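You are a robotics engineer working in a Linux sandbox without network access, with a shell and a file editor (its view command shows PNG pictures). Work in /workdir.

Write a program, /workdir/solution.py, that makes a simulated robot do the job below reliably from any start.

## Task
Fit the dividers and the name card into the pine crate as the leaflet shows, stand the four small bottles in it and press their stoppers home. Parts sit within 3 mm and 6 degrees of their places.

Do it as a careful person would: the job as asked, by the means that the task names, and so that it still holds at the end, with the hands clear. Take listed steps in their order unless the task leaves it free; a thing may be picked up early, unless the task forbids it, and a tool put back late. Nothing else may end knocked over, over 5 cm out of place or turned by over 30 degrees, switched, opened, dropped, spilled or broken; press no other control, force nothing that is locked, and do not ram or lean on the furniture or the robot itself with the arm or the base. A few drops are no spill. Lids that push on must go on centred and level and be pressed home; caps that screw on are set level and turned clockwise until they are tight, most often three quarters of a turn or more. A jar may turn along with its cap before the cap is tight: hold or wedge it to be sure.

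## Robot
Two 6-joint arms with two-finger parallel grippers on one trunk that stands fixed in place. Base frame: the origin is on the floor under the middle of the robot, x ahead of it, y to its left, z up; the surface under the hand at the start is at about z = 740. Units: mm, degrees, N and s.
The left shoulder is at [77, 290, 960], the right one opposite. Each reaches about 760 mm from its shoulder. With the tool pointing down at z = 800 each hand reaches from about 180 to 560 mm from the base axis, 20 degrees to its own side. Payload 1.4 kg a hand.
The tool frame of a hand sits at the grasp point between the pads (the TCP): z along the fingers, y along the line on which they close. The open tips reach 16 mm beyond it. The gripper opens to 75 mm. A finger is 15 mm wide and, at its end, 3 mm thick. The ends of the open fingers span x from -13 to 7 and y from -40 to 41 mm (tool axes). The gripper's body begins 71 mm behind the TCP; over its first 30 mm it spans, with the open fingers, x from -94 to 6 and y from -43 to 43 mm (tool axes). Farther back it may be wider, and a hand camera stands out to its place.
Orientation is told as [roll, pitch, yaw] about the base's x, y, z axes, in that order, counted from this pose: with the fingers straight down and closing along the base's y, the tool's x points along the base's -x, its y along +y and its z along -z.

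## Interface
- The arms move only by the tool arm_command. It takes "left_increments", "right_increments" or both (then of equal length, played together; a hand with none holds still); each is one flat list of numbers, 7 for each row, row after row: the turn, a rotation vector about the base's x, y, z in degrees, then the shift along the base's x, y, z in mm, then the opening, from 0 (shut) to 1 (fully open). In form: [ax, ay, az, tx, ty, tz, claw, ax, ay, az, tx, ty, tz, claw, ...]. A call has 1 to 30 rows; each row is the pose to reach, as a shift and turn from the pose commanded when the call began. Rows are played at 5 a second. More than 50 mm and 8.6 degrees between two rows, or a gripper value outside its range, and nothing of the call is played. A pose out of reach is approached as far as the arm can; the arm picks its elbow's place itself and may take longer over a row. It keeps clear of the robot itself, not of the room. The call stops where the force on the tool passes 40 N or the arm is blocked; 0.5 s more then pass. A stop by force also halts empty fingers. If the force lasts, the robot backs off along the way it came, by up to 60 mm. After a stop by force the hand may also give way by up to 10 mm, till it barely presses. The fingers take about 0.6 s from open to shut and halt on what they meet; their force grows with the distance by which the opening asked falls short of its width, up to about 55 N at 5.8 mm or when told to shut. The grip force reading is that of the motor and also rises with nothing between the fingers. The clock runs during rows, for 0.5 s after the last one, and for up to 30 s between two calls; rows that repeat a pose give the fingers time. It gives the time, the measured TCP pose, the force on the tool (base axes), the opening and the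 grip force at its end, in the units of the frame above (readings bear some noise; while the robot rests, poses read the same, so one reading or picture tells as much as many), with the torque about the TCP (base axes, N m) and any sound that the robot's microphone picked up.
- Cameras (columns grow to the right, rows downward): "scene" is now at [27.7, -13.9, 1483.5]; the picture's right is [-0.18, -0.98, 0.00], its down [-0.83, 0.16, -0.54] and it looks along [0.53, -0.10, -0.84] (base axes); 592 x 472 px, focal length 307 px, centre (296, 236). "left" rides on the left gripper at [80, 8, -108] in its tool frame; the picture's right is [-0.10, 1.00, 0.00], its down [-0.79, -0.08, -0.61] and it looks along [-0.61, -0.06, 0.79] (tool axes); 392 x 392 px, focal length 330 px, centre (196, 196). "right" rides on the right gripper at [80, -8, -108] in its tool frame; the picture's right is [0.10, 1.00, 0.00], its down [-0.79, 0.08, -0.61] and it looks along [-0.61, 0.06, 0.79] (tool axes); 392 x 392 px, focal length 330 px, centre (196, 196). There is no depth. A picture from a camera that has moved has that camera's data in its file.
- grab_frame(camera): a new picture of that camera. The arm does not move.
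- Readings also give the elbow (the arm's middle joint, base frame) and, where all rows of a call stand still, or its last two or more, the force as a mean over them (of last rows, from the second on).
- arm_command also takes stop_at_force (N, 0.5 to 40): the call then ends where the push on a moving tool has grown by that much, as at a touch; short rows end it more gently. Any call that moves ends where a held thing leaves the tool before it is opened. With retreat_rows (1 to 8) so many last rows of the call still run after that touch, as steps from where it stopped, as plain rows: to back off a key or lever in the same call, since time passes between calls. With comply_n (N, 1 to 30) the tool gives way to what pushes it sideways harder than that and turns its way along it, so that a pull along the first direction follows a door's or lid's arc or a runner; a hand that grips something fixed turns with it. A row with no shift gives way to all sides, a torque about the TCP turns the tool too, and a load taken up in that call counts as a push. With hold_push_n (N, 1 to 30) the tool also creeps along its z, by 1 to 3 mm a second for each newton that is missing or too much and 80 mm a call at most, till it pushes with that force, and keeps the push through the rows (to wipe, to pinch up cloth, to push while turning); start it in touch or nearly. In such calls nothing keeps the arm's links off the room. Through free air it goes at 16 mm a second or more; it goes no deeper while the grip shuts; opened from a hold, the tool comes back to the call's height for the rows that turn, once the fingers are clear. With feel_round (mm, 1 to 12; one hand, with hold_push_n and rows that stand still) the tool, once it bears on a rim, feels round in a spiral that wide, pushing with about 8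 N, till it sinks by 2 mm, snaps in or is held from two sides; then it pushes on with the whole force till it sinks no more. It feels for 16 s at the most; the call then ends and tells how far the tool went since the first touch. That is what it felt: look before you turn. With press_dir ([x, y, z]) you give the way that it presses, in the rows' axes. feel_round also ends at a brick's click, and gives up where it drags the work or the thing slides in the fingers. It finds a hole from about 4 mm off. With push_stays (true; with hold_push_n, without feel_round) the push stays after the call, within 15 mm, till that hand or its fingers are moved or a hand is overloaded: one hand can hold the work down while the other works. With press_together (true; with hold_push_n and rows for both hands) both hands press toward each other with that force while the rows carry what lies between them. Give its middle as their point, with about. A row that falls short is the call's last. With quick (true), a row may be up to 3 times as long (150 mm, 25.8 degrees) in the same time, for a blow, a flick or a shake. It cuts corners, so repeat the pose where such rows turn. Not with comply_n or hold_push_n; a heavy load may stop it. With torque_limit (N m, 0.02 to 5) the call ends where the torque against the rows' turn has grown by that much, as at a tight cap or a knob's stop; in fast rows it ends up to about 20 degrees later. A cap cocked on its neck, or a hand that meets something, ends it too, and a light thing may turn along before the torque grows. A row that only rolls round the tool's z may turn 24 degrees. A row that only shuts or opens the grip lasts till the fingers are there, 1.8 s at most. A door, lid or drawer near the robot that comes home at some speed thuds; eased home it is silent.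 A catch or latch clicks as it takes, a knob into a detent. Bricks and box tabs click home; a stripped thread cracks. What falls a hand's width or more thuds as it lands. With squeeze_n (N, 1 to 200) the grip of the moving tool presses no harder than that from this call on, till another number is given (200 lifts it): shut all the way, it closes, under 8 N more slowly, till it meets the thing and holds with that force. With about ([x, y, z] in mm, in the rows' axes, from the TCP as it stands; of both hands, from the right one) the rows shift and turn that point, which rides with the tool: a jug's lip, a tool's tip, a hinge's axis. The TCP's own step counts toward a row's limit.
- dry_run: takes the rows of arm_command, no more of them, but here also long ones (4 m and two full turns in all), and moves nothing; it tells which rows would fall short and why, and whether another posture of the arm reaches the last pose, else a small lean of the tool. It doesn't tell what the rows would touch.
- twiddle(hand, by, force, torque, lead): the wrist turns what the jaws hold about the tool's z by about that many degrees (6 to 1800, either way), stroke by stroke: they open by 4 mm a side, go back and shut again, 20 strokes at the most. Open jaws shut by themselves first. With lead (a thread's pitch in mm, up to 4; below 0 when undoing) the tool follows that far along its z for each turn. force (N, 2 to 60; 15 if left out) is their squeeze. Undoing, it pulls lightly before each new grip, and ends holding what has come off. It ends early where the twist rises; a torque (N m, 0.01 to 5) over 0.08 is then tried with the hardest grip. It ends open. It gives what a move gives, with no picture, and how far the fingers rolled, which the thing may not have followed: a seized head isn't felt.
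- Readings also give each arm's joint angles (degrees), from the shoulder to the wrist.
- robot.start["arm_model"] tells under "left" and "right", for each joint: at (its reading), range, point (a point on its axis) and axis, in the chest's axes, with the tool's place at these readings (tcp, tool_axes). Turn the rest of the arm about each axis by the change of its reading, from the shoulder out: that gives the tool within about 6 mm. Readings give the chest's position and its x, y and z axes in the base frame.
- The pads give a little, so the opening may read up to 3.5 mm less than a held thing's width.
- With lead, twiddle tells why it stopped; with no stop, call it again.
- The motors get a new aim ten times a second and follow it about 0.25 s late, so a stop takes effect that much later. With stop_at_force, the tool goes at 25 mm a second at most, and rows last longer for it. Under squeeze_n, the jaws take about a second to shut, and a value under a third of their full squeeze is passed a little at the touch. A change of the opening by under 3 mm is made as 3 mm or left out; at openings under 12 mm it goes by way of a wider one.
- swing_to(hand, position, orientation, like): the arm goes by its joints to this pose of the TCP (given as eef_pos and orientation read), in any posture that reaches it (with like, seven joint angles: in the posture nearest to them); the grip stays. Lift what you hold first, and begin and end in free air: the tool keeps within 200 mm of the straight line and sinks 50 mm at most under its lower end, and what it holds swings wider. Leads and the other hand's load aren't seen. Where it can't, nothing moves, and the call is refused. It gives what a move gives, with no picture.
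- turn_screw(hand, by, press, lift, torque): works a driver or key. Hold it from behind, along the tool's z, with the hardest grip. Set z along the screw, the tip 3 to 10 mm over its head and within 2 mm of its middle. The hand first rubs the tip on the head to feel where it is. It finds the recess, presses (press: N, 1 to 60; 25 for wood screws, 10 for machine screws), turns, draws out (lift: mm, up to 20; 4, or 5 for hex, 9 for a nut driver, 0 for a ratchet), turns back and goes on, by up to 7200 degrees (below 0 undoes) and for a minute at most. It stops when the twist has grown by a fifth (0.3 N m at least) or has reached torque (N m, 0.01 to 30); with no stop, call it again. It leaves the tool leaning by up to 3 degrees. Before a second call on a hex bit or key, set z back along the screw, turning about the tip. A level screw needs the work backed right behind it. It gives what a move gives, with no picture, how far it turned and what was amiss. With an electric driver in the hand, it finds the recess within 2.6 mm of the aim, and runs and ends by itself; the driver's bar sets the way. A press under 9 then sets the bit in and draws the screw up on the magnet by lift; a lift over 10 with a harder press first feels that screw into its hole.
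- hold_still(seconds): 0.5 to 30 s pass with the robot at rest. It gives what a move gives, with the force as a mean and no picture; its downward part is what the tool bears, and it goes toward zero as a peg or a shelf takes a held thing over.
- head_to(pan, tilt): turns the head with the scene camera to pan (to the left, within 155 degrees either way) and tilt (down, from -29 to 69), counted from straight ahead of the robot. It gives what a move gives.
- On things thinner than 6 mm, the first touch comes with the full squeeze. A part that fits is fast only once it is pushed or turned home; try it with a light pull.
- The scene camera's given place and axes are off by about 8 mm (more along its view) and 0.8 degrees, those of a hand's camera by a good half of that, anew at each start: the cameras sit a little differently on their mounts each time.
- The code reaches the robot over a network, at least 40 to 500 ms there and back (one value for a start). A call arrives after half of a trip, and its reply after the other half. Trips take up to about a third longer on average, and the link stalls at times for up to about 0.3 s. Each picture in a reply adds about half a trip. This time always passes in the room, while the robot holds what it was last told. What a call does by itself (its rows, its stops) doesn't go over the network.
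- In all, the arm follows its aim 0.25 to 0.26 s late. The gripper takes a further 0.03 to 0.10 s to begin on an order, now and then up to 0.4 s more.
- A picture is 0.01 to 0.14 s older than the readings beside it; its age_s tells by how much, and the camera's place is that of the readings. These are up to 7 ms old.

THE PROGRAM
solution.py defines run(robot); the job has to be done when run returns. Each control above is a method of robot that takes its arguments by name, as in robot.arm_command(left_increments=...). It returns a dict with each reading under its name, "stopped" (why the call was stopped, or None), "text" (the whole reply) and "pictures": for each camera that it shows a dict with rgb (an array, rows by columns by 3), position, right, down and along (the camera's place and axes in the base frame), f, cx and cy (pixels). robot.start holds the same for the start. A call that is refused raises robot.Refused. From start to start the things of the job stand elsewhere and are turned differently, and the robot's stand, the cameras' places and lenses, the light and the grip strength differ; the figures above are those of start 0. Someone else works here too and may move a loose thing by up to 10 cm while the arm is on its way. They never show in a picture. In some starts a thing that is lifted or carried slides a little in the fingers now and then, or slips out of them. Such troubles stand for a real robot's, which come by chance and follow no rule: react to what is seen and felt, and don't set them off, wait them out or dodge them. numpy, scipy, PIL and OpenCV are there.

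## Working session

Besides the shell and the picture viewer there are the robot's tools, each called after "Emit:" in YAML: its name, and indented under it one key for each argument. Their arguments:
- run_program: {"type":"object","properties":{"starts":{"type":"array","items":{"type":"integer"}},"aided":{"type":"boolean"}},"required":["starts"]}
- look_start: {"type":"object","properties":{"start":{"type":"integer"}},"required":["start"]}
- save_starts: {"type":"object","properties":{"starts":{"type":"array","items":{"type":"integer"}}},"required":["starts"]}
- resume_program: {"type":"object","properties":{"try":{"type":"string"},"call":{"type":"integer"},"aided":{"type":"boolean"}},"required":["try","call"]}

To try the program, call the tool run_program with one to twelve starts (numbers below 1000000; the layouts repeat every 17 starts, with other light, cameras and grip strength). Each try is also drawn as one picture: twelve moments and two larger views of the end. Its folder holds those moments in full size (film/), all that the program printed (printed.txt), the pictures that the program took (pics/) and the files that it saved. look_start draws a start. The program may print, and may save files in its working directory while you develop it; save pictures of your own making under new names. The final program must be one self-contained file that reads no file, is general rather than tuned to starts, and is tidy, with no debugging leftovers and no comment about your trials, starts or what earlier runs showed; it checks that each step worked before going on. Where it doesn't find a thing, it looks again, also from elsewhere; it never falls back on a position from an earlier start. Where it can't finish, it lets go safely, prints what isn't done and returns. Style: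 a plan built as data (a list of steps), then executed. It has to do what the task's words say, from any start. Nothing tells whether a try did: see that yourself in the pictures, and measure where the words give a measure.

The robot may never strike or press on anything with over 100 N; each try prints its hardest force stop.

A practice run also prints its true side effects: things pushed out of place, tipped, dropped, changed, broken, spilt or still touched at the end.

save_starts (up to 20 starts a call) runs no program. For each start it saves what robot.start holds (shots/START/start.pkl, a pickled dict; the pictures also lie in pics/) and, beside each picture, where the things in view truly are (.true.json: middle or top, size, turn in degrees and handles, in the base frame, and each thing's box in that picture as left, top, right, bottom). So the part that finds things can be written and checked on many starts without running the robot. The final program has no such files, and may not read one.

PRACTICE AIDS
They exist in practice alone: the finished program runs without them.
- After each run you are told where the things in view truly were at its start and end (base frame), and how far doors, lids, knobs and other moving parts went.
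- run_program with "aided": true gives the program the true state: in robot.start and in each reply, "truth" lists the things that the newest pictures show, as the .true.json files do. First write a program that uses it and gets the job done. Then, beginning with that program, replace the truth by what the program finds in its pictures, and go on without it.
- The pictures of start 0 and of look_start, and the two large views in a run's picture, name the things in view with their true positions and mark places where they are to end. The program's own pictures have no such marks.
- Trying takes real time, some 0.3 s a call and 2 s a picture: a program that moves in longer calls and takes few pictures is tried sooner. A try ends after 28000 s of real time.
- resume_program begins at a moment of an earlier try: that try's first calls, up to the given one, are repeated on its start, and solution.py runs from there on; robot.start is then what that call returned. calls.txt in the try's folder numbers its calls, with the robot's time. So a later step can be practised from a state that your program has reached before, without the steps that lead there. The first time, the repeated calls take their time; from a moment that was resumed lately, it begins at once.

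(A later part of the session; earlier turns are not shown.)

```bash
cd /workdir && cat src/a_geometry.py src/b_shapes.py
```

```text
"""Assemble the bottle crate: two dividers, the name card, four bottles and their stoppers.

The head camera maps the table. The hand cameras are calibrated on their own fingers and on
the crate, and then measure every part before it is gripped, while it is held and after it is
let go. The job is a list of steps (see plan), each with an action and a check.
Units are mm, degrees and N; poses are 4 x 4 matrices in the robot's base frame.
"""
import functools
import itertools
from collections import namedtuple

import cv2
import numpy as np
from scipy.ndimage import gaussian_filter1d
from scipy.optimize import least_squares
from scipy.sparse.csgraph import dijkstra
from scipy.spatial.transform import Rotation

TABLE_Z = 740.0
BOARD_Z = 749.0
UP = np.array([0.0, 0.0, 1.0])


class Trouble(Exception):
    """Something did not go as intended; the step may be tried again."""


# ---------------------------------------------------------------------------- geometry

def shift(x=0.0, y=0.0, z=0.0):
    pose = np.tile(np.eye(4), np.broadcast(x, y, z).shape + (1, 1))
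    pose[..., 0, 3], pose[..., 1, 3], pose[..., 2, 3] = x, y, z
    return pose


def spin(axis, degrees):
    """Turn about a coordinate axis ("x", "y" or "z"); the angle may be an array."""
    i, j = {"x": (1, 2), "y": (2, 0), "z": (0, 1)}[axis]
    angle = np.radians(degrees)
    pose = np.tile(np.eye(4), np.shape(angle) + (1, 1))
    pose[..., i, i] = pose[..., j, j] = np.cos(angle)
    pose[..., j, i] = np.sin(angle)
    pose[..., i, j] = -np.sin(angle)
    return pose


def motion(six):
    """Pose from a rotation vector and a shift."""
    pose = np.eye(4)
    pose[:3, :3] = cv2.Rodrigues(np.radians(np.asarray(six[:3], float)))[0]
    pose[:3, 3] = six[3:]
    return pose


def turn_of(pose):
    return Rotation.from_matrix(pose[..., :3, :3]).as_rotvec(degrees=True)


def inverse(pose):
    return np.linalg.inv(pose)


def apply(pose, points):
    return np.asarray(points, float) @ np.swapaxes(pose[..., :3, :3], -1, -2) + pose[..., None, :3, 3]


def place_of(pose):
    return pose[..., :3, 3]


def difference(goal, pose):
    """Turn and shift, in base axes, that lead from pose to goal."""
    return np.concatenate([turn_of(goal @ inverse(pose)), place_of(goal) - place_of(pose)], -1)


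def moved(pose, six):
    """The pose turned about its own origin and shifted, in base axes."""
    result = motion(six)
    result[:3, :3] = result[:3, :3] @ pose[:3, :3]
    result[:3, 3] += pose[:3, 3]
    return result


def about(point, six):
    """The motion that turns about a point and shifts, in base axes."""
    return moved(shift(*point), six) @ shift(*-point)


def between(start, end, count):
    """Poses along the straight line from start (left out) to end."""
    step = difference(end, start)
    return np.array([moved(start, step * (k + 1) / count) for k in range(count)])


def norm(vectors):
    return np.linalg.norm(vectors, axis=-1)


def unit(vectors):
    return vectors / np.maximum(norm(vectors), 1e-9)[..., None]


def dot(a, b):
    return (a * b).sum(-1)


def lean_of(pose):
    return float(np.degrees(np.arccos(np.clip(pose[2, 2], -1, 1))))


def yaw_of(pose):
    return float(np.degrees(np.arctan2(pose[1, 0], pose[0, 0])))


Solid = namedtuple("Solid", "pose half round")


def box(x0, x1, y0, y1, z0, z1):
    low, high = np.array([x0, y0, z0], float), np.array([x1, y1, z1], float)
    return Solid(shift(*(low + high) / 2), abs(high - low) / 2, False)


def cylinder(radius, z0, z1):
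    return Solid(shift(z=(z0 + z1) / 2), np.array([radius, radius, (z1 - z0) / 2]), True)


class Solids:
    """Boxes and cylinders, for distances and for lines of sight."""

    def __init__(self, solids):
        self.inward = inverse(np.array([s.pose for s in solids]).reshape(-1, 4, 4))
        self.half = np.array([s.half for s in solids]).reshape(-1, 1, 3)
        self.round = np.array([s.round for s in solids], bool)

    def distance(self, points):
        """Distance of each point from the nearest solid, below zero inside it."""
        local = apply(self.inward, points.reshape(-1, 3))
        beyond = abs(local) - self.half
        beyond[self.round, :, 0] = norm(local[self.round, :, :2]) - self.half[self.round, :, 0]
        beyond[self.round, :, 1] = -1e3
        distance = norm(np.maximum(beyond, 0)) + np.minimum(beyond.max(-1), 0)
        return distance.min(0, initial=1e3).reshape(points.shape[:-1])

    def hide(self, eye, points):
        """Which points lie behind a solid, seen from the eye."""
        half = self.half - 0.6
        start = apply(self.inward, eye[None])
        ray = apply(self.inward, points) - start + 1e-7
        ends = np.array([(-half - start) / ray, (half - start) / ray])
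        enter, leave = ends.min(0), ends.max(0)
        a, b = dot(ray[..., :2], ray[..., :2]), dot(ray[..., :2], start[..., :2])
        root = b * b - a * (dot(start[..., :2], start[..., :2]) - half[..., 0] ** 2)
        reach = np.sign(root) * np.sqrt(abs(root))
        enter[self.round, :, 0] = ((-b - reach) / a)[self.round]
        leave[self.round, :, 0] = ((-b + reach) / a)[self.round]
        enter, leave = enter.max(-1), leave.min(-1)
        return ((enter < leave) & (enter < 1) & (leave > 0)).any(0)


# ------------------------------------------------------------------------------ shapes

X, Y, Z = np.eye(3)
RED, GREEN, DARK, ANY = range(4)
TONES = np.array([[3.0, -3.0, 0.0], [-3.0, 3.0, 0.0], [-0.6, -0.6, -0.6], [0.0, 0.0, 0.0]])

Edge = namedtuple("Edge", "points along face other crease tone")
Outline = namedtuple("Outline", "points along outward rim tone")


def straight(start, end, face, other, crease=False, tone=RED, pitch=5.0):
    """Samples of the edge between two faces. A crease also shows where both faces are seen."""
    start, end = np.array(start, float), np.array(end, float)
    count = max(2, int(norm(end - start) / pitch))
    points = start + np.linspace(0.06, 0.94, count)[:, None] * (end - start)
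    return Edge(points, *(np.array([v] * count) for v in (unit(end - start), face, other, crease, tone)))


def ring(radius, z, axial, radial=1, slope=0.0, crease=False, tone=ANY, count=36):
    """Samples of the circular edge between a cylinder and an end face, which may slope."""
    out = spin("z", np.arange(count) * 360 / count)[:, :3, 0]
    return Edge(out * radius + z * Z, np.cross(Z, out), out * radial, unit(axial * Z + slope * out),
                *(np.array([v] * count) for v in (crease, tone)))


def box_edges(solid, **style):
    edges = []
    for along, a, b in ((X, Y, Z), (Y, Z, X), (Z, X, Y)):
        for face, other in itertools.product((a, -a), (b, -b)):
            middle = place_of(solid.pose) + (face + other) * solid.half
            edges.append(straight(middle - along * solid.half, middle + along * solid.half, face, other, **style))
    return edges


class Shape:
    """A rigid part: solids for clearances, edges and turned flanks for fitting it to pictures."""

    def __init__(self, solids, edges=(), flanks=(), balls=None, glass=False):
        self.solids, self.opaque = solids, [] if glass else solids
        self.edges = Edge(*map(np.concatenate, zip(*edges))) if edges else None
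        self.flanks = np.array([(*(np.add(low, np.subtract(high, low) * t)), *unit(np.subtract(high, low)), tone)
                                for low, high, count, tone in flanks for t in np.linspace(0, 1, count)])
        self.balls = balls

    def outline(self, eye):
        """The edges that may show from the eye, in the part's own frame."""
        edges = self.edges
        ray = unit(eye - edges.points)
        a, b = dot(edges.face, ray), dot(edges.other, ray)
        rim = (a > 0) != (b > 0)
        shown = (rim | (edges.crease & (a > 0))) & (np.minimum(abs(a), abs(b)) > 0.03)
        parts = [(edges.points[shown], edges.along[shown], (edges.face + edges.other)[shown],
                  rim[shown], np.where(rim, edges.tone, ANY)[shown])]
        if len(self.flanks):
            r, z, dr, dz, tone = self.flanks.T
            cosine = (r + dr * (eye[2] - z) / dz) / max(norm(eye[:2]), 1e-3)
            shown = abs(cosine) < 0.9
            for side in (1, -1):
                angle = np.arctan2(eye[1], eye[0]) + side * np.arccos(np.clip(cosine, -1, 1))
                out = np.c_[np.cos(angle), np.sin(angle), 0 * angle]
                parts.append([v[shown] for v in (out * r[:, None] + np.outer(z, Z), out * dr[:, None] + np.outer(dz, Z),
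                                                 out, shown, tone.astype(int))])
        return Outline(*map(np.concatenate, zip(*parts)))


CRATE_OUT, CRATE_IN, RIM_Z, FLOOR_Z = (65.5, 74.5), (57.6, 66.8), 69.3, 8.0
POCKET_X, POCKET_FLOOR_Z, POCKET_TOP_Z = -70.7, 44.0, 58.0
CELL = (30.1, 34.6)
DIVIDER_HEIGHT, BOTTLE_HEIGHT, COLLAR_RADIUS = 74.0, 190.0, 13.35
CORK_RADIUS, CORK_LENGTH, CAP_RADIUS, STOPPER_HEIGHT = 8.9, 19.0, 14.4, 31.0


def crate_shape():
    (ox, oy), (ix, iy), top = CRATE_OUT, CRATE_IN, RIM_Z
    solids = [box(-ix, ix, -iy, iy, 0, FLOOR_Z), box(-75.5, -ox, -36, 36, 41.5, POCKET_TOP_Z)]
    edges = []
    for s in (1, -1):
        solids += [box(s * ix, s * ox, -oy, oy, 0, top), box(-ox, ox, s * iy, s * oy, 0, top)]
        edges += [straight((s * ox, -oy, top), (s * ox, oy, top), s * X, Z),
                  straight((-ox, s * oy, top), (ox, s * oy, top), s * Y, Z),
                  straight((s * ix, -iy, top), (s * ix, iy, top), -s * X, Z, crease=True, tone=ANY),
                  straight((-ix, s * iy, top), (ix, s * iy, top), -s * Y, Z, crease=True, tone=ANY),
                  straight((s * ox, -30, 0), (s * ox, 30, 0), s * X, -Z),
                  straight((-25, s * oy, 0), (25, s * oy, 0), s * Y, -Z)]
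        edges += [straight((s * ox, t * oy, 12), (s * ox, t * oy, top), s * X, t * Y) for t in (1, -1)]
    return Shape(solids, edges)


def plate_shape(length, thickness, height):
    """A plate standing along y, with its origin in the middle of its lower edge."""
    solid = box(-thickness / 2, thickness / 2, -length / 2, length / 2, 0, height)
    balls = [(0, y, z, 4) for y in np.linspace(3 - length / 2, length / 2 - 3, 9) for z in np.linspace(4, height - 4, 4)]
    return Shape([solid], box_edges(solid, crease=True, pitch=4.0), balls=np.array(balls))


def bottle_shape():
    """Origin in the middle of the base. The pink filling and the collar are what shows."""
    solids = [cylinder(25.5, 0, 108), cylinder(22, 108, 120), cylinder(17.5, 120, 133),
              cylinder(12.3, 133, 168), cylinder(COLLAR_RADIUS, 168, BOTTLE_HEIGHT)]
    edges = [ring(COLLAR_RADIUS, BOTTLE_HEIGHT, 1, crease=True), ring(9.4, BOTTLE_HEIGHT, 1, -1),
             ring(COLLAR_RADIUS, 168, -1), ring(9.7, 152.1, 1, tone=RED, count=20),
             ring(23, 105, 1, slope=2.5, tone=RED), ring(23, 4, -1, tone=RED)]
    flanks = [((23.1, 7), (23.1, 22), 7, RED), ((23.1, 78), (23.1, 100), 10, RED), ((22.65, 107), (10.75, 137), 12, RED),
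              ((9.8, 141), (9.8, 150), 4, RED), ((COLLAR_RADIUS, 170), (COLLAR_RADIUS, 188), 7, ANY)]
    balls = [(0, 0, z, 26) for z in (26, 48, 70, 92, 108)] + [(0, 0, 135, 18), (0, 0, 158, 14), (0, 0, 178, 16)]
    balls += [(*19.5 * spin("z", a)[:2, 0], 6, 6) for a in range(0, 360, 45)]
    return Shape(solids, edges, flanks, np.array(balls), glass=True)


def stopper_shape():
    """Origin in the middle of the cork's end."""
    solids = [cylinder(CORK_RADIUS, 0, CORK_LENGTH), cylinder(CAP_RADIUS, CORK_LENGTH, STOPPER_HEIGHT)]
    edges = [ring(CAP_RADIUS - 0.3, STOPPER_HEIGHT, 1, crease=True, tone=DARK), ring(CAP_RADIUS, CORK_LENGTH, -1, tone=DARK),
             ring(CORK_RADIUS - 1.8, 0, -1, tone=RED, count=20)]
    flanks = [((CAP_RADIUS, CORK_LENGTH + 2), (CAP_RADIUS, STOPPER_HEIGHT - 2), 5, DARK),
              ((CORK_RADIUS, 3), (CORK_RADIUS, CORK_LENGTH - 2), 6, RED)]
    return Shape(solids, edges, flanks, np.array([(0, 0, 9, 9.5), (0, 0, 24, 15.5)]))


class Fingers:
    """The outline of the two fingers as their own camera sees them, in the tool frame."""

    opaque = []
    CORNERS = np.array([[-52.1, 2.34, -36.9], [-26.0, 0.59, -7.6], [-17.5, 0.05, 1.85], [-4.95, 0.0, 15.5],
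                        [5.1, 0.12, 16.0], [5.95, 2.63, 16.0], [6.1, 7.5, -11.7], [6.4, 22.45, -48.0]])

    def __init__(self, opening):
        self.sides = [(self.CORNERS + opening / 2 * Y) * (1, s, 1) for s in (1, -1)]

    def outline(self, eye):
        points, along, outward = [], [], []
        for sign, corners in zip((1, -1), self.sides):
            for start, end, count in zip(corners, corners[1:], (14, 6, 6, 2, 2, 12, 14)):
                points += [start + (end - start) * (k + 0.5) / count for k in range(count)]
                along += [unit(end - start)] * count
                outward += [sign * np.cross(end - start, start - eye)] * count
        count = len(points)
        return Outline(np.array(points), np.array(along), np.array(outward), np.ones(count, bool), np.full(count, DARK))


CRATE, BOTTLE, STOPPER = crate_shape(), bottle_shape(), stopper_shape()
LONG_DIVIDER = plate_shape(132, 5, DIVIDER_HEIGHT)
SHORT_DIVIDER = plate_shape(114, 5, DIVIDER_HEIGHT)
CARD = plate_shape(64, 3, 52)
BOARD_SOLID = box(-160, 160, -400, 400, TABLE_Z - BOARD_Z, 0)
BOARD = Shape([BOARD_SOLID], box_edges(BOARD_SOLID, tone=GREEN, pitch=12.0))


class Thing:
    """A part and where it is thought to be; doubt is how far off that may be."""

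    def __init__(self, name, shape, pose, doubt=0.0):
        self.name, self.shape, self.pose, self.doubt = name, shape, pose, doubt
        self.seated = False

    def solids(self, pose=None, grown=0.0):
        pose = self.pose if pose is None else pose
        return [Solid(pose @ s.pose, s.half + grown, s.round) for s in self.shape.solids]
```

```bash
cd /workdir && cat src/c_arm.py src/d_vision.py
```

```text
# -------------------------------------------------------------------------------- arms

LINKS = [(shift(), "z"), (shift(20), "y"), (shift(z=264), "y"), (shift(245, 0, 60), "y"), (shift(74), "z"), (shift(), "x")]
FLANGE = shift(166.3, 0, -44) @ spin("y", 90)
LIMITS = np.array([[-120, -80, -70, -87, -85, -116], [120, 115, 83, 87, 85, 116]], float)
LEVERS = np.array([8.0, 8.0, 6.0, 4.0, 3.0, 2.0])  # mm that the hand sweeps per degree of each joint
STIFFNESS = np.radians([80.0, 80.0, 80.0, 10.0, 10.0, 10.0])  # N m per degree
FINGERS_DOWN = spin("y", 180)
WIDEST = 75.0
ARM_BALLS = {1: [(0, 0, z, 52) for z in (90, 180, 264)],
             2: [(x, 0, 58, 46) for x in (30, 85, 140, 195, 245)],
             3: [(37, 0, 0, 38), (74, 0, 0, 38), (74, 0, 35, 36), (74, 0, 62, 36)]}
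FOREARM, HAND = 3, 12  # where their balls begin in the list of an arm's balls


def joint_frames(base, angles):
    """The frames of the six joints and of the tool; angles may hold many postures."""
    frames = [base]
    for k, (link, axis) in enumerate(LINKS):
        frames.append(frames[-1] @ link @ spin(axis, angles[..., k]))
    return frames[1:] + [frames[-1] @ FLANGE]


def joint_angles(base, tool):
    """The elbow-up posture for a tool pose; NaN where it is out of reach."""
    wrist = inverse(base) @ tool @ inverse(FLANGE)
    pan = np.degrees(np.arctan2(wrist[..., 1, 3], wrist[..., 0, 3]))
    wrist = spin("z", -pan) @ wrist
    pitch = np.arctan2(-wrist[..., 2, 0], wrist[..., 0, 0])
    swing = np.arcsin(np.clip(wrist[..., 1, 0], -1, 1))
    roll = np.arctan2(-wrist[..., 1, 2], wrist[..., 1, 1])
    out, up = wrist[..., 0, 3] - 20 - 74 * np.cos(pitch), wrist[..., 2, 3] + 74 * np.sin(pitch)
    upper, fore = 264.0, np.hypot(245, 60)
    with np.errstate(invalid="ignore"):
        bend = np.arccos((out ** 2 + up ** 2 - upper ** 2 - fore ** 2) / (2 * upper * fore))
    shoulder = np.arctan2(out, up) - np.arctan2(fore * np.sin(bend), upper + fore * np.cos(bend))
    elbow = bend - np.arctan2(245, 60)
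    return np.degrees(np.stack([np.radians(pan), shoulder, elbow, pitch - shoulder - elbow, swing, roll], -1))


def weight_torques(frames, loads):
    """Torques (N m) that weights put on the joints. A load is (frame, point, newtons)."""
    torques = np.zeros(frames[0].shape[:-2] + (6,))
    for index, point, weight in loads:
        centre = apply(frames[index], [point])[..., 0, :]
        for k, (_, name) in enumerate(LINKS[:index + 1]):
            arm, axis = centre - place_of(frames[k]), frames[k][..., :3, "xyz".index(name)]
            torques[..., k] += weight * (arm[..., 0] * axis[..., 1] - arm[..., 1] * axis[..., 0]) / 1000
    return torques


def hand_balls(opening, camera_side):
    """Balls that cover the gripper and its camera, in the tool frame."""
    balls = [(x, y, -84, 21) for x in (-76, -44, -12) for y in (-28, 0, 28)]
    balls += [(-44, 0, -115, 35), (-44, 0, -145, 35), (88, 8 * camera_side, -116, 27)]
    balls += [(x, 4 * camera_side, -128, 16) for x in (0, 28, 56)]
    for z, back, thickness, count in ((13.2, -7, 3, 3), (6, -14, 4.5, 3), (-3, -22, 6, 3), (-14, -32, 9, 3),
                                      (-26, -43, 14, 3), (-40, -57, 20, 3), (-55, -80, 28, 4)):
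        radius = max(thickness / 2 + 1, 3)
        balls += [(x, side * (opening + thickness) / 2, z, radius)
                  for x in np.linspace(back + radius, 7 - radius, count) for side in (1, -1)]
    return np.array(balls, float)


class Arm:
    """One arm: its readings, and a model of how the true hand differs from them."""

    OWN_WEIGHT = [(1, (0, 0, 132), 13.0), (2, (122, 0, 30), 10.0), (3, (60, 0, 0), 8.0), (5, (70, 0, -8), 7.5)]
    # joint offsets, sag per N m, error of the base, error of the tool
    USUAL = np.r_[np.zeros(6), 0, 0.04, 0.03, 0.3, 0.1, 0, 0, -0.7, 0, 0, 0, 0, 0, 0, 0, 0, 0, -1.5]
    SPREAD = np.r_[0.6, 1.5, 1.5, 2.2, 2.0, 2.5, 1e-3, 0.05, 0.12, 0.4, 0.3, 1e-3,
                   0.6, 0.7, 1.0, 14, 10, 10, 0.2, 0.2, 0.2, 1, 1, 2]

    def __init__(self, side, start):
        self.side, self.sign = side, 1 if side == "left" else -1
        self.base = shift(60, 300 * self.sign, 960)
        self.read(start)
        self.aim, self.goal = self.reading, self.angles
        self.claw = min(1.0, self.opening / WIDEST)
        self.mount = self.rated_mount = inverse(self.reading) @ camera_pose(start["pictures"][side])
        self.errors = self.USUAL.copy()
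        self.doubt = 22.0
        self.sightings = []
        self.nudge = np.eye(4)  # what the model still misses here, as last measured
        self.claim = []  # postures that the other arm has to leave free
        self.trim = np.zeros(6)
        self.held = self.grip = None

    def read(self, reply):
        roll, pitch, yaw = reply[self.side + "_orientation"]
        self.reading = shift(*reply[self.side + "_eef_pos"]) @ spin("z", yaw) @ spin("y", pitch) @ spin("x", roll) @ FINGERS_DOWN
        self.angles = joint_angles(self.base, self.reading)
        self.opening = reply[self.side + "_gripper_width"]
        self.force = np.array(reply[self.side + "_wrist_force"])

    def _play(self, angles, errors):
        return errors[:6] + errors[6:12] * weight_torques(joint_frames(self.base, angles), self.OWN_WEIGHT)

    def frames(self, angles, errors=None):
        """The true frames of the joints and the tool at these joint readings."""
        errors = self.errors if errors is None else errors
        frames = joint_frames(self.nudge @ self.base @ motion(errors[12:18]), angles + self._play(angles, errors))
        return frames[:6] + [frames[6] @ motion(errors[18:])]

    def tool(self, angles=None):
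        return self.frames(self.angles if angles is None else angles)[6]

    def solve(self, tool):
        """The joint readings at which the tool truly has this pose."""
        true = joint_angles(self.nudge @ self.base @ motion(self.errors[12:18]), tool @ inverse(motion(self.errors[18:])))
        return true - self._play(true - self._play(true, self.errors), self.errors)

    def balls(self, angles, opening):
        """Centres and radii of balls that cover the arm; those of the hand come last."""
        frames = self.frames(angles)
        groups = [(frames[k], np.array(balls, float)) for k, balls in ARM_BALLS.items()]
        groups.append((frames[6], hand_balls(opening, self.sign)))
        return (np.concatenate([apply(frame, balls[:, :3]) for frame, balls in groups], -2),
                np.concatenate([balls[:, 3] for _, balls in groups]))

    def space(self):
        """The balls of the arm as it stands and in the postures that it has claimed."""
        centres, radii = self.balls(np.array([self.angles, *self.claim]), self.opening)
        return centres.reshape(-1, 3), np.tile(radii, len(centres))

    def calibrate(self):
        """Fit the error model to the camera poses that were measured on the crate."""
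        angles, cameras, weights = map(np.array, zip(*self.sightings))

        def misfit(scaled):
            tools = self.frames(angles, self.USUAL + scaled * self.SPREAD)[6]
            off = difference(cameras @ inverse(self.mount), tools)
            return np.r_[np.einsum("nij,nj->ni", weights, off).ravel(), scaled]

        scaled = least_squares(misfit, (self.errors - self.USUAL) / self.SPREAD, loss="soft_l1", f_scale=2.5, ftol=1e-4).x
        self.errors = self.USUAL + scaled * self.SPREAD
        self.doubt = max(2.0, 14.0 - 3 * len(angles))


def joint_room(angles):
    """Degrees left to the nearest joint limit; below zero where the posture is out of reach."""
    return np.nan_to_num(np.minimum(angles - LIMITS[0], LIMITS[1] - angles).min(-1), nan=-90.0)


def sweep(a, b):
    return norm((a - b) * LEVERS)


# ------------------------------------------------------------------------------ vision

def camera_pose(picture):
    pose = shift(*picture["position"])
    pose[:3, :3] = Rotation.from_matrix(np.c_[picture["right"], picture["down"], picture["along"]]).as_matrix()
    return pose


class View:
    """A picture, its camera's pose, and what of the robot stands in its way."""

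    def __init__(self, picture, pose, balls=None, arm=None):
        self.picture, self.rgb = picture, picture["rgb"].astype(np.float32) + 12
        red, green, blue = np.moveaxis(np.log(cv2.GaussianBlur(self.rgb, (0, 0), 0.6)), -1, 0)
        self.tints = np.dstack([red - green, blue - green, (red + green + blue) / 3])
        self.focal, self.centre = picture["f"], np.array([picture["cx"], picture["cy"]])
        self.pose, self.arm = pose, arm
        self.balls = balls or (np.zeros((0, 3)), np.zeros(0))
        self.free = np.pad(np.ones(np.subtract(self.rgb.shape[:2], 8), np.uint8), 4)
        if arm:
            self.angles, self.opening = arm.angles, arm.opening

    def grain(self):
        """For each pixel the direction across its edge, as a vector of twice the angle that is long on clear edges."""
        down, right = np.gradient(np.log(cv2.GaussianBlur(self.rgb, (0, 0), 0.9)), axis=(0, 1))
        strength = dot(right, right) + dot(down, down) + 0.025 ** 2
        return np.dstack([dot(right, right) - dot(down, down), 2 * dot(right, down)]) / strength[..., None]

    def mask_fingers(self):
        to_camera = inverse(self.arm.mount)
        self.free[4:-4, 4:-4] = 1
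        for corners in Fingers(self.opening).sides:
            outline = self.pixels(apply(to_camera, np.r_[corners, [corners[-1] * (1, 1.2, 1.3)]])).astype(np.int32)
            cv2.fillPoly(self.free, [outline], 0)
            cv2.polylines(self.free, [outline], True, 0, 7)
        self.free[int(self.pixels(apply(to_camera, [(7, 0, -56)]))[0, 1]):] = 0

    def pixels(self, points):
        """Picture coordinates of points given in the camera's frame."""
        return points[..., :2] / np.maximum(points[..., 2:], 1.0) * self.focal + self.centre

    def project(self, points):
        return self.pixels(apply(inverse(self.pose), points.reshape(-1, 3))).reshape(points.shape[:-1] + (2,))

    def cover(self, solids):
        """The pixels that these solids cover."""
        covered = np.zeros(self.free.shape, np.uint8)
        for pose, half, is_round in solids:
            ring_points = spin("z", np.arange(0, 360, 30))[:, :2, 0] if is_round else itertools.product((1, -1), repeat=2)
            corners = apply(inverse(self.pose) @ pose, np.array([(*p, z) for p in ring_points for z in (1, -1)]) * half)
            if corners[:, 2].min() > 20:
                cv2.fillConvexPoly(covered, cv2.convexHull(self.pixels(corners).astype(np.int32)), 1)
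        return covered > 0

    def lookup(self, image, pixels):
        column, row = (np.clip(np.nan_to_num(pixels[..., k]), 0, image.shape[1 - k] - 1).astype(int) for k in (0, 1))
        return image[row, column]

    def shows(self, points, solids, camera=None):
        """Which of these points are in the picture and not hidden."""
        camera = self.pose if camera is None else camera
        seen = self.lookup(self.free, self.pixels(apply(inverse(camera), points))) > 0
        seen[seen] = in_sight(place_of(camera), points[seen], solids, self.balls)
        return seen

    def edges(self, pixels, normals, tones, reach):
        """Offsets and strengths of the edges that cross each normal within reach."""
        steps = np.arange(-reach - 3, reach + 3.01, 0.5)
        sideways = np.arange(-2, 3)[:, None] * (normals[:, None, None, ::-1] * (-1, 1))
        grid = (pixels[:, None, None] + steps[:, None, None] * normals[:, None, None] + sideways - 0.5).astype(np.float32)
        colours = cv2.remap(self.rgb, grid.reshape(len(pixels), -1, 2), None, cv2.INTER_LINEAR,
                            borderMode=cv2.BORDER_REPLICATE).reshape(len(pixels), len(steps), 5, 3).mean(2)
        slope = 2 * gaussian_filter1d(colours, 1.6, axis=1, order=1)
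        level = gaussian_filter1d(colours, 4.0, axis=1)
        toned = -dot(slope / level, TONES[tones][:, None])
        size = norm(slope) / colours.mean((1, 2))[:, None]
        size = np.where((tones == ANY)[:, None], size, toned if reach > 4 else size * (toned > -0.3 * size))
        before, here, after = size[:, :-2], size[:, 1:-1], size[:, 2:]
        peak = (here > before) & (here >= after) & (here > 0.035) & (abs(steps[1:-1]) <= reach)
        offsets = steps[1:-1] + 0.25 * (before - after) / np.minimum(before - 2 * here + after, -1e-9)
        strengths = np.where(peak, here, 0)
        return offsets, np.where(strengths > 0.35 * strengths.max(1, keepdims=True), strengths, 0)


def in_sight(eye, points, solids, balls):
    centres, radii = balls
    ray = unit(points - eye)
    along = np.clip(ray @ (centres - eye).T, 0, norm(points - eye)[:, None])
    behind_robot = (norm(eye + along[..., None] * ray[:, None] - centres) < radii).any(1)
    return ~behind_robot & ~solids.hide(eye, points)


Term = namedtuple("Term", "view shape poses screens")  # poses(x) gives the camera's and the shape's pose
Fit = namedtuple("Fit", "x covariance support count")


class Match:
    """The edges of one picture that lie near one shape's outline."""

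    def __init__(self, term, x, reach):
        self.term = view, shape, poses, screens = term
        camera, pose = poses(x)
        to_camera = inverse(camera) @ pose
        eye = place_of(inverse(to_camera))
        outline = shape.outline(eye)
        pixels_per_mm = view.focal / np.median(norm(outline.points - eye))
        self.reach = float(np.clip(reach * pixels_per_mm, 2, 45))
        solids = Solids(screens + [Solid(pose @ s.pose, s.half, s.round) for s in shape.opaque])
        keep = view.shows(apply(pose, outline.points + 0.3 * unit(outline.outward)), solids, camera)
        keep &= outline.rim | (pixels_per_mm > 0.5)
        if self.reach > 6 and (outline.tone[keep] != ANY).sum() > 15:
            keep &= outline.tone != ANY
        self.points, self.tones = outline.points[keep], outline.tone[keep]
        self.pixels, ahead, outside = (view.pixels(apply(to_camera, self.points + 0.2 * unit(step)))
                                       for step in (0 * self.points, outline.along[keep], outline.outward[keep]))
        normals = unit(ahead - self.pixels)[:, ::-1] * (-1, 1)
        self.normals = normals * np.where(dot(normals, outside - self.pixels) < 0, -1, 1)[:, None]
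        if keep.any():
            self.offsets, self.strengths = view.edges(self.pixels, self.normals, self.tones, self.reach)
        else:
            self.offsets = self.strengths = np.zeros((0, 1))

    def position(self, x):
        camera, pose = self.term.poses(x)
        return dot(self.term.view.pixels(apply(inverse(camera) @ pose, self.points)) - self.pixels, self.normals)

    def misfit(self, position, scale):
        """Distance to the best edge for each sample, and whether it has one."""
        gaps = self.offsets - position[:, None]
        best = np.argmax(self.strengths / (1 + (gaps / scale) ** 2), 1)[:, None]
        return np.take_along_axis(gaps, best, 1)[:, 0], np.take_along_axis(self.strengths, best, 1)[:, 0] > 0


def fit(terms, spread, reach, start=None):
    """Find the parameters (zero, give or take spread) that lay the outlines on the pictures' edges.

    The search begins reach mm wide and narrows. Support is, for each term, the share of the
    visible outline that ends on an edge.
    """
    prior = np.diag(1 / np.square(np.asarray(spread, float)))
    x = np.zeros(len(prior)) if start is None else np.array(start, float)
    reaches = [reach * 0.55 ** k for k in range(12) if reach * 0.55 ** k > 1.5] + [1.2, 0.8]
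    for reach in reaches:
        matches = [Match(term, x, reach) for term in terms]
        origin, bases = x, [m.position(x) for m in matches]
        slopes = [np.array([m.position(x + step) - base for step in 0.01 * np.eye(len(x))]).T / 0.01
                  for m, base in zip(matches, bases)]
        for share in (0.6, 0.4, 0.28, 0.22, 0.22):
            information, pull, hits = prior.copy(), -prior @ x, []
            for m, base, slope in zip(matches, bases, slopes):
                scale = share * m.reach
                gap, found = m.misfit(base + slope @ (x - origin), scale)
                weight = found / (1 + (gap / scale) ** 2) ** 2 / (3 * scale ** 2)
                information += slope.T @ (slope * weight[:, None])
                pull += slope.T @ (weight * gap)
                hits.append(found & (abs(gap) < 1.0))
            x = x + np.linalg.solve(information, pull)
    return Fit(x, np.linalg.inv(information), [h.sum() / max(len(h), 1) for h in hits], [int(h.sum()) for h in hits])


def slide(term, spread, reach):
    """Parameters that shift the whole outline, by up to reach pixels, to where it parts two tones best."""
    view, x = term.view, np.zeros(len(spread))
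    match = Match(term, x, 30)
    if len(match.points) < 10:
        return x
    steps = np.arange(-reach, reach + 1, 2.5)
    shifts = np.stack(np.meshgrid(steps, steps), -1).reshape(-1, 1, 2)
    logs = np.log(cv2.GaussianBlur(view.rgb, (0, 0), 2))
    inner, outer = (match.pixels + shifts + step * match.normals for step in (-4, 4))
    contrast = dot(view.lookup(logs, inner) - view.lookup(logs, outer), TONES[match.tones]).clip(-0.3, 0.6)
    best = shifts[np.argmax((contrast * view.lookup(view.free, inner) * view.lookup(view.free, outer)).mean(1)), 0]
    slope = np.array([match.position(step) - match.position(x) for step in 0.01 * np.diag(spread)]).T / 0.01
    return np.linalg.solve(slope.T @ slope + 30 * np.eye(len(x)), slope.T @ match.normals @ best) * spread


def snap(terms, spread, reach):
    """Parameters that shift each outline, by up to reach mm, to where the picture's edges run along it."""
    x = np.zeros(len(spread))
    information, pull = np.eye(len(x)), np.zeros(len(x))
    for term in terms:
        view, match = term.view, Match(term, x, 0)
        if len(match.points) < 10:
            continue
        camera, pose = term.poses(x)
        pixels = min(reach * view.focal / np.median(norm(apply(inverse(camera) @ pose, match.points))), 45)
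        steps = np.arange(-int(pixels), int(pixels) + 1.0)
        shifts = np.stack(np.meshgrid(steps, steps), -1).reshape(-1, 2)
        doubled = np.c_[match.normals[:, 0] ** 2 - match.normals[:, 1] ** 2, 2 * match.normals.prod(1)]
        scores = dot(view.lookup(view.grain, match.pixels + shifts[:, None]), doubled).mean(1)
        best = np.argmax(scores * (1 - 0.15 * norm(shifts) / pixels))
        slope = np.array([match.position(step) - match.position(x) for step in 0.01 * np.diag(spread)]).T / 0.01
        information += max(scores[best], 0) ** 2 * slope.T @ slope
        pull += max(scores[best], 0) ** 2 * slope.T @ match.normals @ shifts[best]
    return np.linalg.solve(information, pull) * spread


def refine(view, shape, pose, spread, reach, screens):
    """The pose of one shape that fits one picture best, with the fit."""
    result = fit([Term(view, shape, lambda x: (view.pose, moved(pose, x)), screens)], spread, reach)
    return moved(pose, result.x), result
```

```bash
cd /workdir && cat src/e1_room.py src/e2_finding.py
```

```text
# -------------------------------------------------------------------- room and routing

RACKS = [("long divider", LONG_DIVIDER, (-20, 230)), ("short divider", SHORT_DIVIDER, (70, 230)), ("name card", CARD, (-100, 230))]
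STOPPER_BLOCK = box(-108, -11, -384, -300, 0, 18)
TRUNK = box(-250, 120, -150, 150, 300, 1600)


class Room:
    """What stands where, and how the arms get round it."""

    def __init__(self, arms):
        self.arms = arms
        self.board = shift(480, 80, BOARD_Z)
        self.things = []
        self.random = np.random.default_rng(0)

    def other(self, arm):
        return next(a for a in self.arms if a is not arm)

    def fixtures(self):
        """The table, the board with its racks and block, the leaflet behind it, and the trunk."""
        on_board = [BOARD_SOLID, STOPPER_BLOCK, box(215, 600, -300, 170, -20, 270), box(330, 600, -1500, 1500, -20, 1000),
                    box(-215, 600, -1500, 1500, -200, TABLE_Z - BOARD_Z)]
        for _, shape, (x, y) in RACKS:
            half = shape.solids[0].half + 4
            on_board.append(box(x - half[0], x + half[0], y - half[1], y + half[1], 0, 14))
        return [Solid(self.board @ s.pose, s.half, s.round) for s in on_board] + [TRUNK]

    def solids(self, without=(), grown=False):
        """The solids of all things that stand on their own."""
        held = [arm.held for arm in self.arms]
        return [s for thing in self.things if thing not in without and thing not in held
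                for s in thing.solids(grown=thing.doubt * grown)]

    def ground(self, points):
        """Height of the surface under each point."""
        on_board = (abs(apply(inverse(self.board), points)[:, :2]) < BOARD_SOLID.half[:2]).all(1)
        return np.where(on_board, BOARD_Z, TABLE_Z)

    def clearance(self, arm, angles, opening=None, without=(), load=None, alone=False):
        """For each posture, how far the arm and its load (shape, pose in the tool frame) keep from everything."""
        angles = np.atleast_2d(angles)
        result = np.full(len(angles), -100.0)
        possible = np.flatnonzero(joint_room(angles) >= 0)
        solids = Solids(self.fixtures() + self.solids(without, grown=True))
        other_centres, other_radii = self.other(arm).space()
        for chunk in np.array_split(possible, len(possible) // 64 + 1) if len(possible) else []:
            centres, radii = arm.balls(angles[chunk], arm.opening if opening is None else opening)
            if load:
                shape, grip = load
                centres = np.concatenate([centres, apply(arm.tool(angles[chunk]) @ grip, shape.balls[:, :3])], 1)
                radii = np.r_[radii, shape.balls[:, 3]]
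            gaps = (solids.distance(centres[:, FOREARM:]) - radii[FOREARM:]).min(1)
            own = norm(centres[:, HAND:, None] - centres[:, None, :FOREARM + 4]) - radii[HAND:, None] - radii[:FOREARM + 4]
            gaps[own.min((1, 2)) < 8] = -50
            if not alone:
                big = other_radii > 10
                apart = norm(centres[:, :, None] - other_centres[big]) - radii[:, None] - other_radii[big]
                gaps = np.minimum(gaps, apart.min((1, 2)) - 30)
            result[chunk] = gaps
        return result

    def route(self, arm, goal, without=(), start=None, alone=False):
        """Postures that lead the arm, with what it holds, to the goal; None if there is no way."""
        start = arm.angles if start is None else start
        load = arm.held and (arm.held.shape, arm.grip)
        ends = np.clip(np.array([start, goal]), *LIMITS)
        end_gaps = self.clearance(arm, ends, None, without, load, alone)
        upright = bool(load) and arm.held.shape is BOTTLE
        leans = [lean_of(tool @ arm.grip) for tool in arm.tool(ends)] if upright else [180]

        def height(angles):
            centres, radii = arm.balls(angles, arm.opening)
            return (centres[..., 2] - radii).min(-1)

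        def allowed(angles, margin, level):
            away = sweep(angles[:, None], ends)
            needed = np.minimum(margin + arm.doubt, (end_gaps - 1 + 0.15 * away).min(1))
            good = self.clearance(arm, angles, None, without, load, alone) >= needed
            good &= height(angles) >= np.minimum(level, (height(ends) - 2 + 0.3 * away).min(1))
            if upright:
                good &= (arm.tool(angles) @ arm.grip)[:, 2, 2] >= np.cos(np.radians(max(leans) + 12)) - (max(leans) > 80)
            return good

        aloft = 0 if load else BOARD_Z + BOTTLE_HEIGHT + 20  # an empty hand stays above whatever may have been moved
        for margin, level, count in ((40, aloft, 150), (22, aloft, 300), (22, 0, 300), (12, 0, 600), (6, 0, 900)):
            stops = self._stops(arm, ends, count, upright)
            nodes = np.r_[ends, stops[allowed(stops, margin, level)]]
            path = shortest_path(nodes, lambda angles: allowed(angles, margin, level).all())
            if path is not None:
                return path
        return None

    def _stops(self, arm, ends, count, upright):
        """Random postures through which a route may lead."""
        random, tools = self.random, arm.tool(ends)
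        share = random.uniform(-0.2, 1.2, count).clip(0, 1)
        middle = ends[0] + share[:, None] * (ends[1] - ends[0])
        nearest = tools[(share > 0.5).astype(int)]
        places = place_of(arm.tool(middle)) + (random.normal(0, 1, (count, 3)) + 0.8 * UP) * random.uniform(10, 130, (count, 1))
        poses = spin("z", middle[:, 0] - ends[(share > 0.5).astype(int), 0] + random.normal(0, 20, count)) @ nearest
        poses = poses @ spin("y", random.normal(0, 4 if upright else 20, count))
        poses[:, :3, 3] = places
        backs = [tool @ shift(z=-d) for tool in tools for d in (30, 70, 120)]
        ups = [shift(z=d) @ tool for tool in tools for d in (30, 70, 120, 200)]
        stops = arm.solve(np.r_[poses, backs, ups])
        if not upright:
            stops = np.r_[stops, middle[::3] + random.normal(0, 16, middle[::3].shape)]
        return stops[joint_room(stops) > 1]

    def viewpoints(self, arm, target, distances, without=(), count=1500, alone=False):
        """Free postures from which the arm's camera has a clear view of the target's points."""
        random, middle = self.random, target.mean(0)
        bearing = np.degrees(np.arctan2(*(middle - place_of(arm.base))[1::-1]))
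        tools = (spin("z", bearing + random.uniform(-100, 100, count)) @ spin("y", random.uniform(-50, 30, count))
                 @ spin("x", random.normal(0, 12, count)) @ FINGERS_DOWN)
        ray = unit(np.c_[random.uniform(-0.1, 0.1, count), random.uniform(-0.3, -0.1, count), np.ones(count)])
        aimed = apply(arm.mount, ray * random.uniform(*distances, (count, 1)))
        tools[:, :3, 3] = middle - np.einsum("nij,nj->ni", tools[:, :3, :3], aimed)
        angles = arm.solve(tools)
        angles = angles[joint_room(angles) > 4][:300]
        angles = angles[self.clearance(arm, angles, WIDEST, alone=alone) > 22 + arm.doubt]
        other = self.other(arm)
        balls = (np.zeros((0, 3)), np.zeros(0)) if alone else other.balls(other.angles, other.opening)
        solids = Solids(self.solids(without))
        eyes = place_of(arm.tool(angles) @ arm.mount)
        return angles, np.array([in_sight(eye, target, solids, balls).mean() for eye in eyes])


def along_path(a, b, pitch):
    count = int(sweep(a, b) / pitch) + 1
    return a + (b - a) * (np.arange(1, count + 1) / count)[:, None]


def shortest_path(nodes, allowed):
    """The shortest way from node 0 to node 1; legs are checked only when a way would use them."""
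    lengths = sweep(nodes[:, None], nodes) + 60
    checked = np.zeros(lengths.shape, bool)
    for _ in range(150):
        previous = dijkstra(lengths, indices=0, return_predecessors=True)[1]
        if previous[1] < 0:
            return None
        way = [1]
        while way[0] != 0:
            way.insert(0, previous[way[0]])
        for a, b in zip(way, way[1:]):
            if not checked[a, b]:
                checked[a, b] = checked[b, a] = True
                samples = along_path(nodes[a], nodes[b], 14)
                if not (allowed(samples[2::5] if len(samples) > 5 else samples) and allowed(samples)):
                    lengths[a, b] = lengths[b, a] = 0
                    break
        else:
            return nodes[way]
    return None


# ---------------------------------------------------------------------- finding things

Find = namedtuple("Find", "pose score")
WORK_AREA = (-215, 215, -720, 480)  # in the board's frame
# Samples of a bottle's picture: height on its axis, offset across it, and the weights of pink and of pale glass
STENCIL = np.array([(z, side * r, 1 / 24, 0) for z, r in ((94, 16), (100, 16), (106, 16), (112, 14), (118, 12), (124, 10), (130, 7), (136, 5))
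                    for side in (-1, 0, 1)]
                   + [(z, side * r, -1 / 20, 0) for z, r in ((95, 30), (110, 29), (125, 27), (140, 24), (170, 5)) for side in (-1, 1)]
                   + [(z, side * 9, 0, 1 / 20) for z in (172, 178, 184, 190) for side in (-1, 1)]
                   + [(z, side * 10, 1 / 80, 0) for z in (10, 30, 50, 70) for side in (-1, 1)])
STOPPER_SKIN = np.array([(r * np.cos(a), r * np.sin(a), z) for r, z in ((4, 0), (8.9, 5), (8.9, 11), (12, 19), (14.4, 25), (10, 31), (5, 31))
                         for a in np.radians(np.arange(0, 360, 36))])


def ramp(value, low, high):
    return np.clip((value - low) / (high - low), 0, 1)


def find_board(view):
    """The board's pose, roughly: the green rectangle on the table."""
    x, y = np.meshgrid(np.arange(100, 900, 4.0), np.arange(-800, 800, 4.0))
    pixels = view.project(np.dstack([x, y, np.full(x.shape, BOARD_Z)]))
    redness, seen = view.lookup(view.tints[..., 0], pixels), view.lookup(view.free, pixels) > 0
    green = seen & (redness < np.percentile(redness[seen], [6, 50]) @ (0.6, 0.4))
    green = cv2.morphologyEx(green.astype(np.uint8), cv2.MORPH_OPEN, np.ones((3, 3)))
    _, patch, stats, _ = cv2.connectedComponentsWithStats(green)
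    green = (green > 0) & (stats[patch, 4] > 0.15 * stats[1:, 4].max(initial=0))
    if green.sum() < 4000:
        raise Trouble("the work board is not in view")
    (x, y), (width, height), angle = cv2.minAreaRect(np.c_[x[green], y[green]].astype(np.float32))
    return shift(x, y, BOARD_Z) @ spin("z", (angle + 90 * (width > height) + 90) % 180 - 90)


def anchor(view):
    """Fit the board and the crate on it to a picture from the head: the board's pose and the camera's error."""
    rough = find_board(view)

    def poses(x):
        return view.pose @ motion(x[:6]), moved(rough, [0, 0, x[6], x[7], x[8], 0])

    terms = [Term(view, BOARD, poses, []), Term(view, CRATE, poses, [])]
    spread = np.array([0.6, 0.6, 0.6, 5, 5, 9, 2, 30, 30])
    starts = [slide(terms[1], spread, 20) + 9 * depth * np.eye(9)[5] for depth in (-1.5, 0, 1.5)]
    best = max([fit(terms, spread, 18)] + [fit(terms, spread, 7, start) for start in starts], key=lambda f: sum(f.count))
    if min(best.support) < 0.65:
        raise Trouble("the crate was not found on the board")
    return poses(best.x)[1], motion(best.x[:6])


def board_tint(views, room):
    """The tint of the board in these pictures; other colours are told from it."""
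    points = apply(room.board, [(x, y, 1) for x in range(-140, 141, 20) for y in range(-280, 381, 20)])
    solids = Solids(room.solids(grown=True))
    return np.median(np.concatenate([v.lookup(v.tints, v.project(points[v.shows(points, solids)])) for v in views]), 0)


def places(room, pitch, near=None, within=0.0):
    """A grid of points on the table and the board."""
    x, y = np.meshgrid(np.arange(*WORK_AREA[:2], pitch), np.arange(*WORK_AREA[2:], pitch))
    points = apply(room.board, np.c_[x.ravel(), y.ravel(), np.zeros(x.size)])
    if near is not None:
        points = points[norm(points[:, :2] - near[:2]) < within]
    points[:, 2] = room.ground(points)
    return points


def peaks(points, scores, apart, count):
    """Indices of the best scores, no two of them closer than apart."""
    scores, found = scores.copy(), []
    while len(found) < count and scores.max(initial=0) > 0:
        found.append(np.argmax(scores))
        scores[norm(points - points[found[-1]]) < apart] = 0
    return found


def lying(shape, heading, lean=None):
    """Pose of a bottle or stopper that lies on its side, with its middle over the origin."""
    lean = lean or (90 if shape is BOTTLE else 77)
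    pose = spin("z", heading) @ spin("y", lean) @ shift(z=-(BOTTLE_HEIGHT if shape is BOTTLE else STOPPER_HEIGHT) / 2)
    return shift(z=-lowest(shape, pose)) @ pose


def lowest(shape, pose):
    """Height of the lowest point of a part that is made of cylinders."""
    return min((pose @ s.pose)[2, 3] - s.half[2] * abs(pose[2, 2]) - s.half[0] * norm(pose[2, :2]) for s in shape.solids)


STOPPER_RESTS = [np.eye(4), shift(z=STOPPER_HEIGHT) @ spin("x", 180)] + [lying(STOPPER, a) for a in range(0, 360, 30)]


def find_bottles(view, tint, room, known, near=None, within=0.0):
    """Bottles in the picture other than the known things, by the pink of their filling."""
    tints, eye = view.tints - tint, place_of(view.pose)
    classes = np.dstack([ramp(tints @ (1, 1, 0), 0.54, 0.72), ramp(norm(tints[..., :2] - (0.18, 0.07)), 0.13, 0.06)])
    solids = [s for thing in known for s in thing.solids()]
    classes[view.cover([s for thing in known if thing.shape in (BOTTLE, CARD) for s in thing.solids(grown=2)])] = 0
    classes[view.free == 0] = 0

    def scores(poses):
        axis = poses[:, None, :3, 2]
        spine = place_of(poses)[:, None] + STENCIL[:, :1] * axis
        pixels = view.project(spine + STENCIL[:, 1:2] * unit(np.cross(axis, spine - eye)))
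        return (view.lookup(classes, pixels) * STENCIL[:, 2:]).sum((1, 2)) / 1.4

    standing = shift(*places(room, 3.0, near, within).T)
    fallen = shift(*places(room, 7.0, near, within + 40).T)
    fallen = fallen[view.lookup(classes[..., 0], view.project(place_of(fallen) + 25 * UP)) > 0.1]
    groups = [standing, np.concatenate([fallen @ lying(BOTTLE, heading) for heading in range(0, 360, 10)])]
    groups = [poses[view.lookup(classes[..., 0], view.project(apply(poses, [(0, 0, 112)])[:, 0])) > 0.3] for poses in groups]
    finds = []
    while len(finds) < 4:
        tried = []
        for poses, on_side in zip(groups, (False, True)):
            spines = apply(poses, [(0, 0, 30), (0, 0, 110)])
            free = Solids(solids).distance(spines).min(1, initial=1e3) > 18
            for k in peaks(spines.reshape(-1, 6), scores(poses) * free - 0.25, 14, 4):
                pose, result = refine(view, BOTTLE, poses[k], [0.3, 0.3, 0.3 + 6 * on_side, 6, 6, 2], 6, solids)
                score = (scores(pose[None])[0] + result.support[0]) / 2 * min(1, result.count[0] / 40)
                tried.append(Find(pose, score - (0.02 if view.arm else 0.12) * on_side))
        best = max(tried, key=lambda find: find.score, default=None)
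        if best is None or best.score < 0.48:
            break
        finds.append(best)
        bottle = Thing("bottle", BOTTLE, best.pose)
        solids = solids + bottle.solids()
        classes[view.cover(bottle.solids(grown=1))] = 0
    return finds


def find_stoppers(view, tint, room, known, near=None, within=0.0):
    """Stoppers in the picture other than the known things, by the dark rims of their caps."""
    solids, eye = [s for thing in known for s in thing.solids()], place_of(view.pose)
    block = Solid(room.board @ STOPPER_BLOCK.pose, STOPPER_BLOCK.half, False)
    points = places(room, 3.0, near, within) + 20 * UP
    points = points[view.lookup(view.free, view.project(points)) > 0]
    points = points[Solids(solids + [block]).distance(points - 6 * UP) > 9]
    tints = view.tints - tint
    darkest = cv2.erode(tints[..., 2], np.ones((3, 3))) if view.arm else tints[..., 2]
    grey = ramp(norm(tints[..., :2] - (0.33, 0.17)), 0.22, 0.12)
    points = points[view.lookup(cv2.dilate(grey, np.ones((25, 25))), view.project(points)) > 0.5]
    ray = unit(points - eye)
    across = unit(np.cross(ray, UP))
    spokes = sum(f(np.radians(np.arange(0, 360, 30)))[:, None] * axis[:, None]
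                 for f, axis in ((np.cos, across), (np.sin, np.cross(ray, across))))
    *inner, outer = (view.project(points[:, None] + radius * spokes) for radius in (6, 9, 11.5, 14, 21))
    depth = view.lookup(darkest, outer) - np.min([view.lookup(darkest, pixels) for pixels in inner], 0)
    contrast = ramp(depth + norm(view.lookup(tints, outer)[..., :2] - (0.33, 0.17)), 0.06, 0.3)
    scores = (contrast * np.maximum(view.lookup(grey, inner[0]), view.lookup(grey, inner[2]))).mean(1)
    finds = []
    for k in peaks(points, scores - 0.45, 10, 8 if view.arm else 30):
        tried = []
        for rest in STOPPER_RESTS[:None if view.arm else 1]:
            cap = apply(rest, [(0, 0, 25)])[0]
            pose = shift(*(points[k] + ray[k] * (cap[2] - 20) / ray[k, 2] - cap)) @ rest
            tried.append(weigh_stopper(view, tint, pose, 7, solids))
            if tried[0].score > 0.75:
                break
        pose, score = max(tried, key=lambda find: find.score)
        if not view.arm:
            middle = view.lookup(tints, view.project(apply(pose, [(0, 0, 26)])))[0]
            score = (score + scores[k]) / 2 * ramp(middle[2], 0.3, -0.2) * ramp(norm(middle[:2] - (0.33, 0.17)), 0.5, 0.15)
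        finds.append(Find(pose, score))
    kept = []
    for find in sorted(finds, key=lambda find: -find.score):
        if find.score > 0.55 and Solids(solids + [block]).distance(apply(find.pose, [(0, 0, 22)])) > 10:
            kept.append(find)
            solids = solids + Thing("stopper", STOPPER, find.pose).solids()
    return kept


def weigh_stopper(view, tint, pose, reach, screens):
    """Fit a stopper near this pose. It scores by its outline, less where cap and cork have the wrong colours."""
    on_side = 45 < lean_of(pose) < 135
    pose, result = refine(view, STOPPER, pose, [0.3 + 3 * on_side] * 2 + [0.3 + 20 * on_side, 6, 6, 2.5], reach, screens)
    points = apply(pose, STOPPER_SKIN)
    seen = view.shows(points, Solids(screens + Thing("stopper", STOPPER, pose).solids()))
    corky = ramp(view.lookup(view.tints, view.project(points))[:, 1] - tint[1], 0.06, -0.08)
    wrong = abs(corky - (STOPPER_SKIN[:, 2] < CORK_LENGTH))[seen]
    return Find(pose, result.support[0] * min(1, result.count[0] / 30) - bool(view.arm) * wrong.sum() / max(len(wrong), 1))
```

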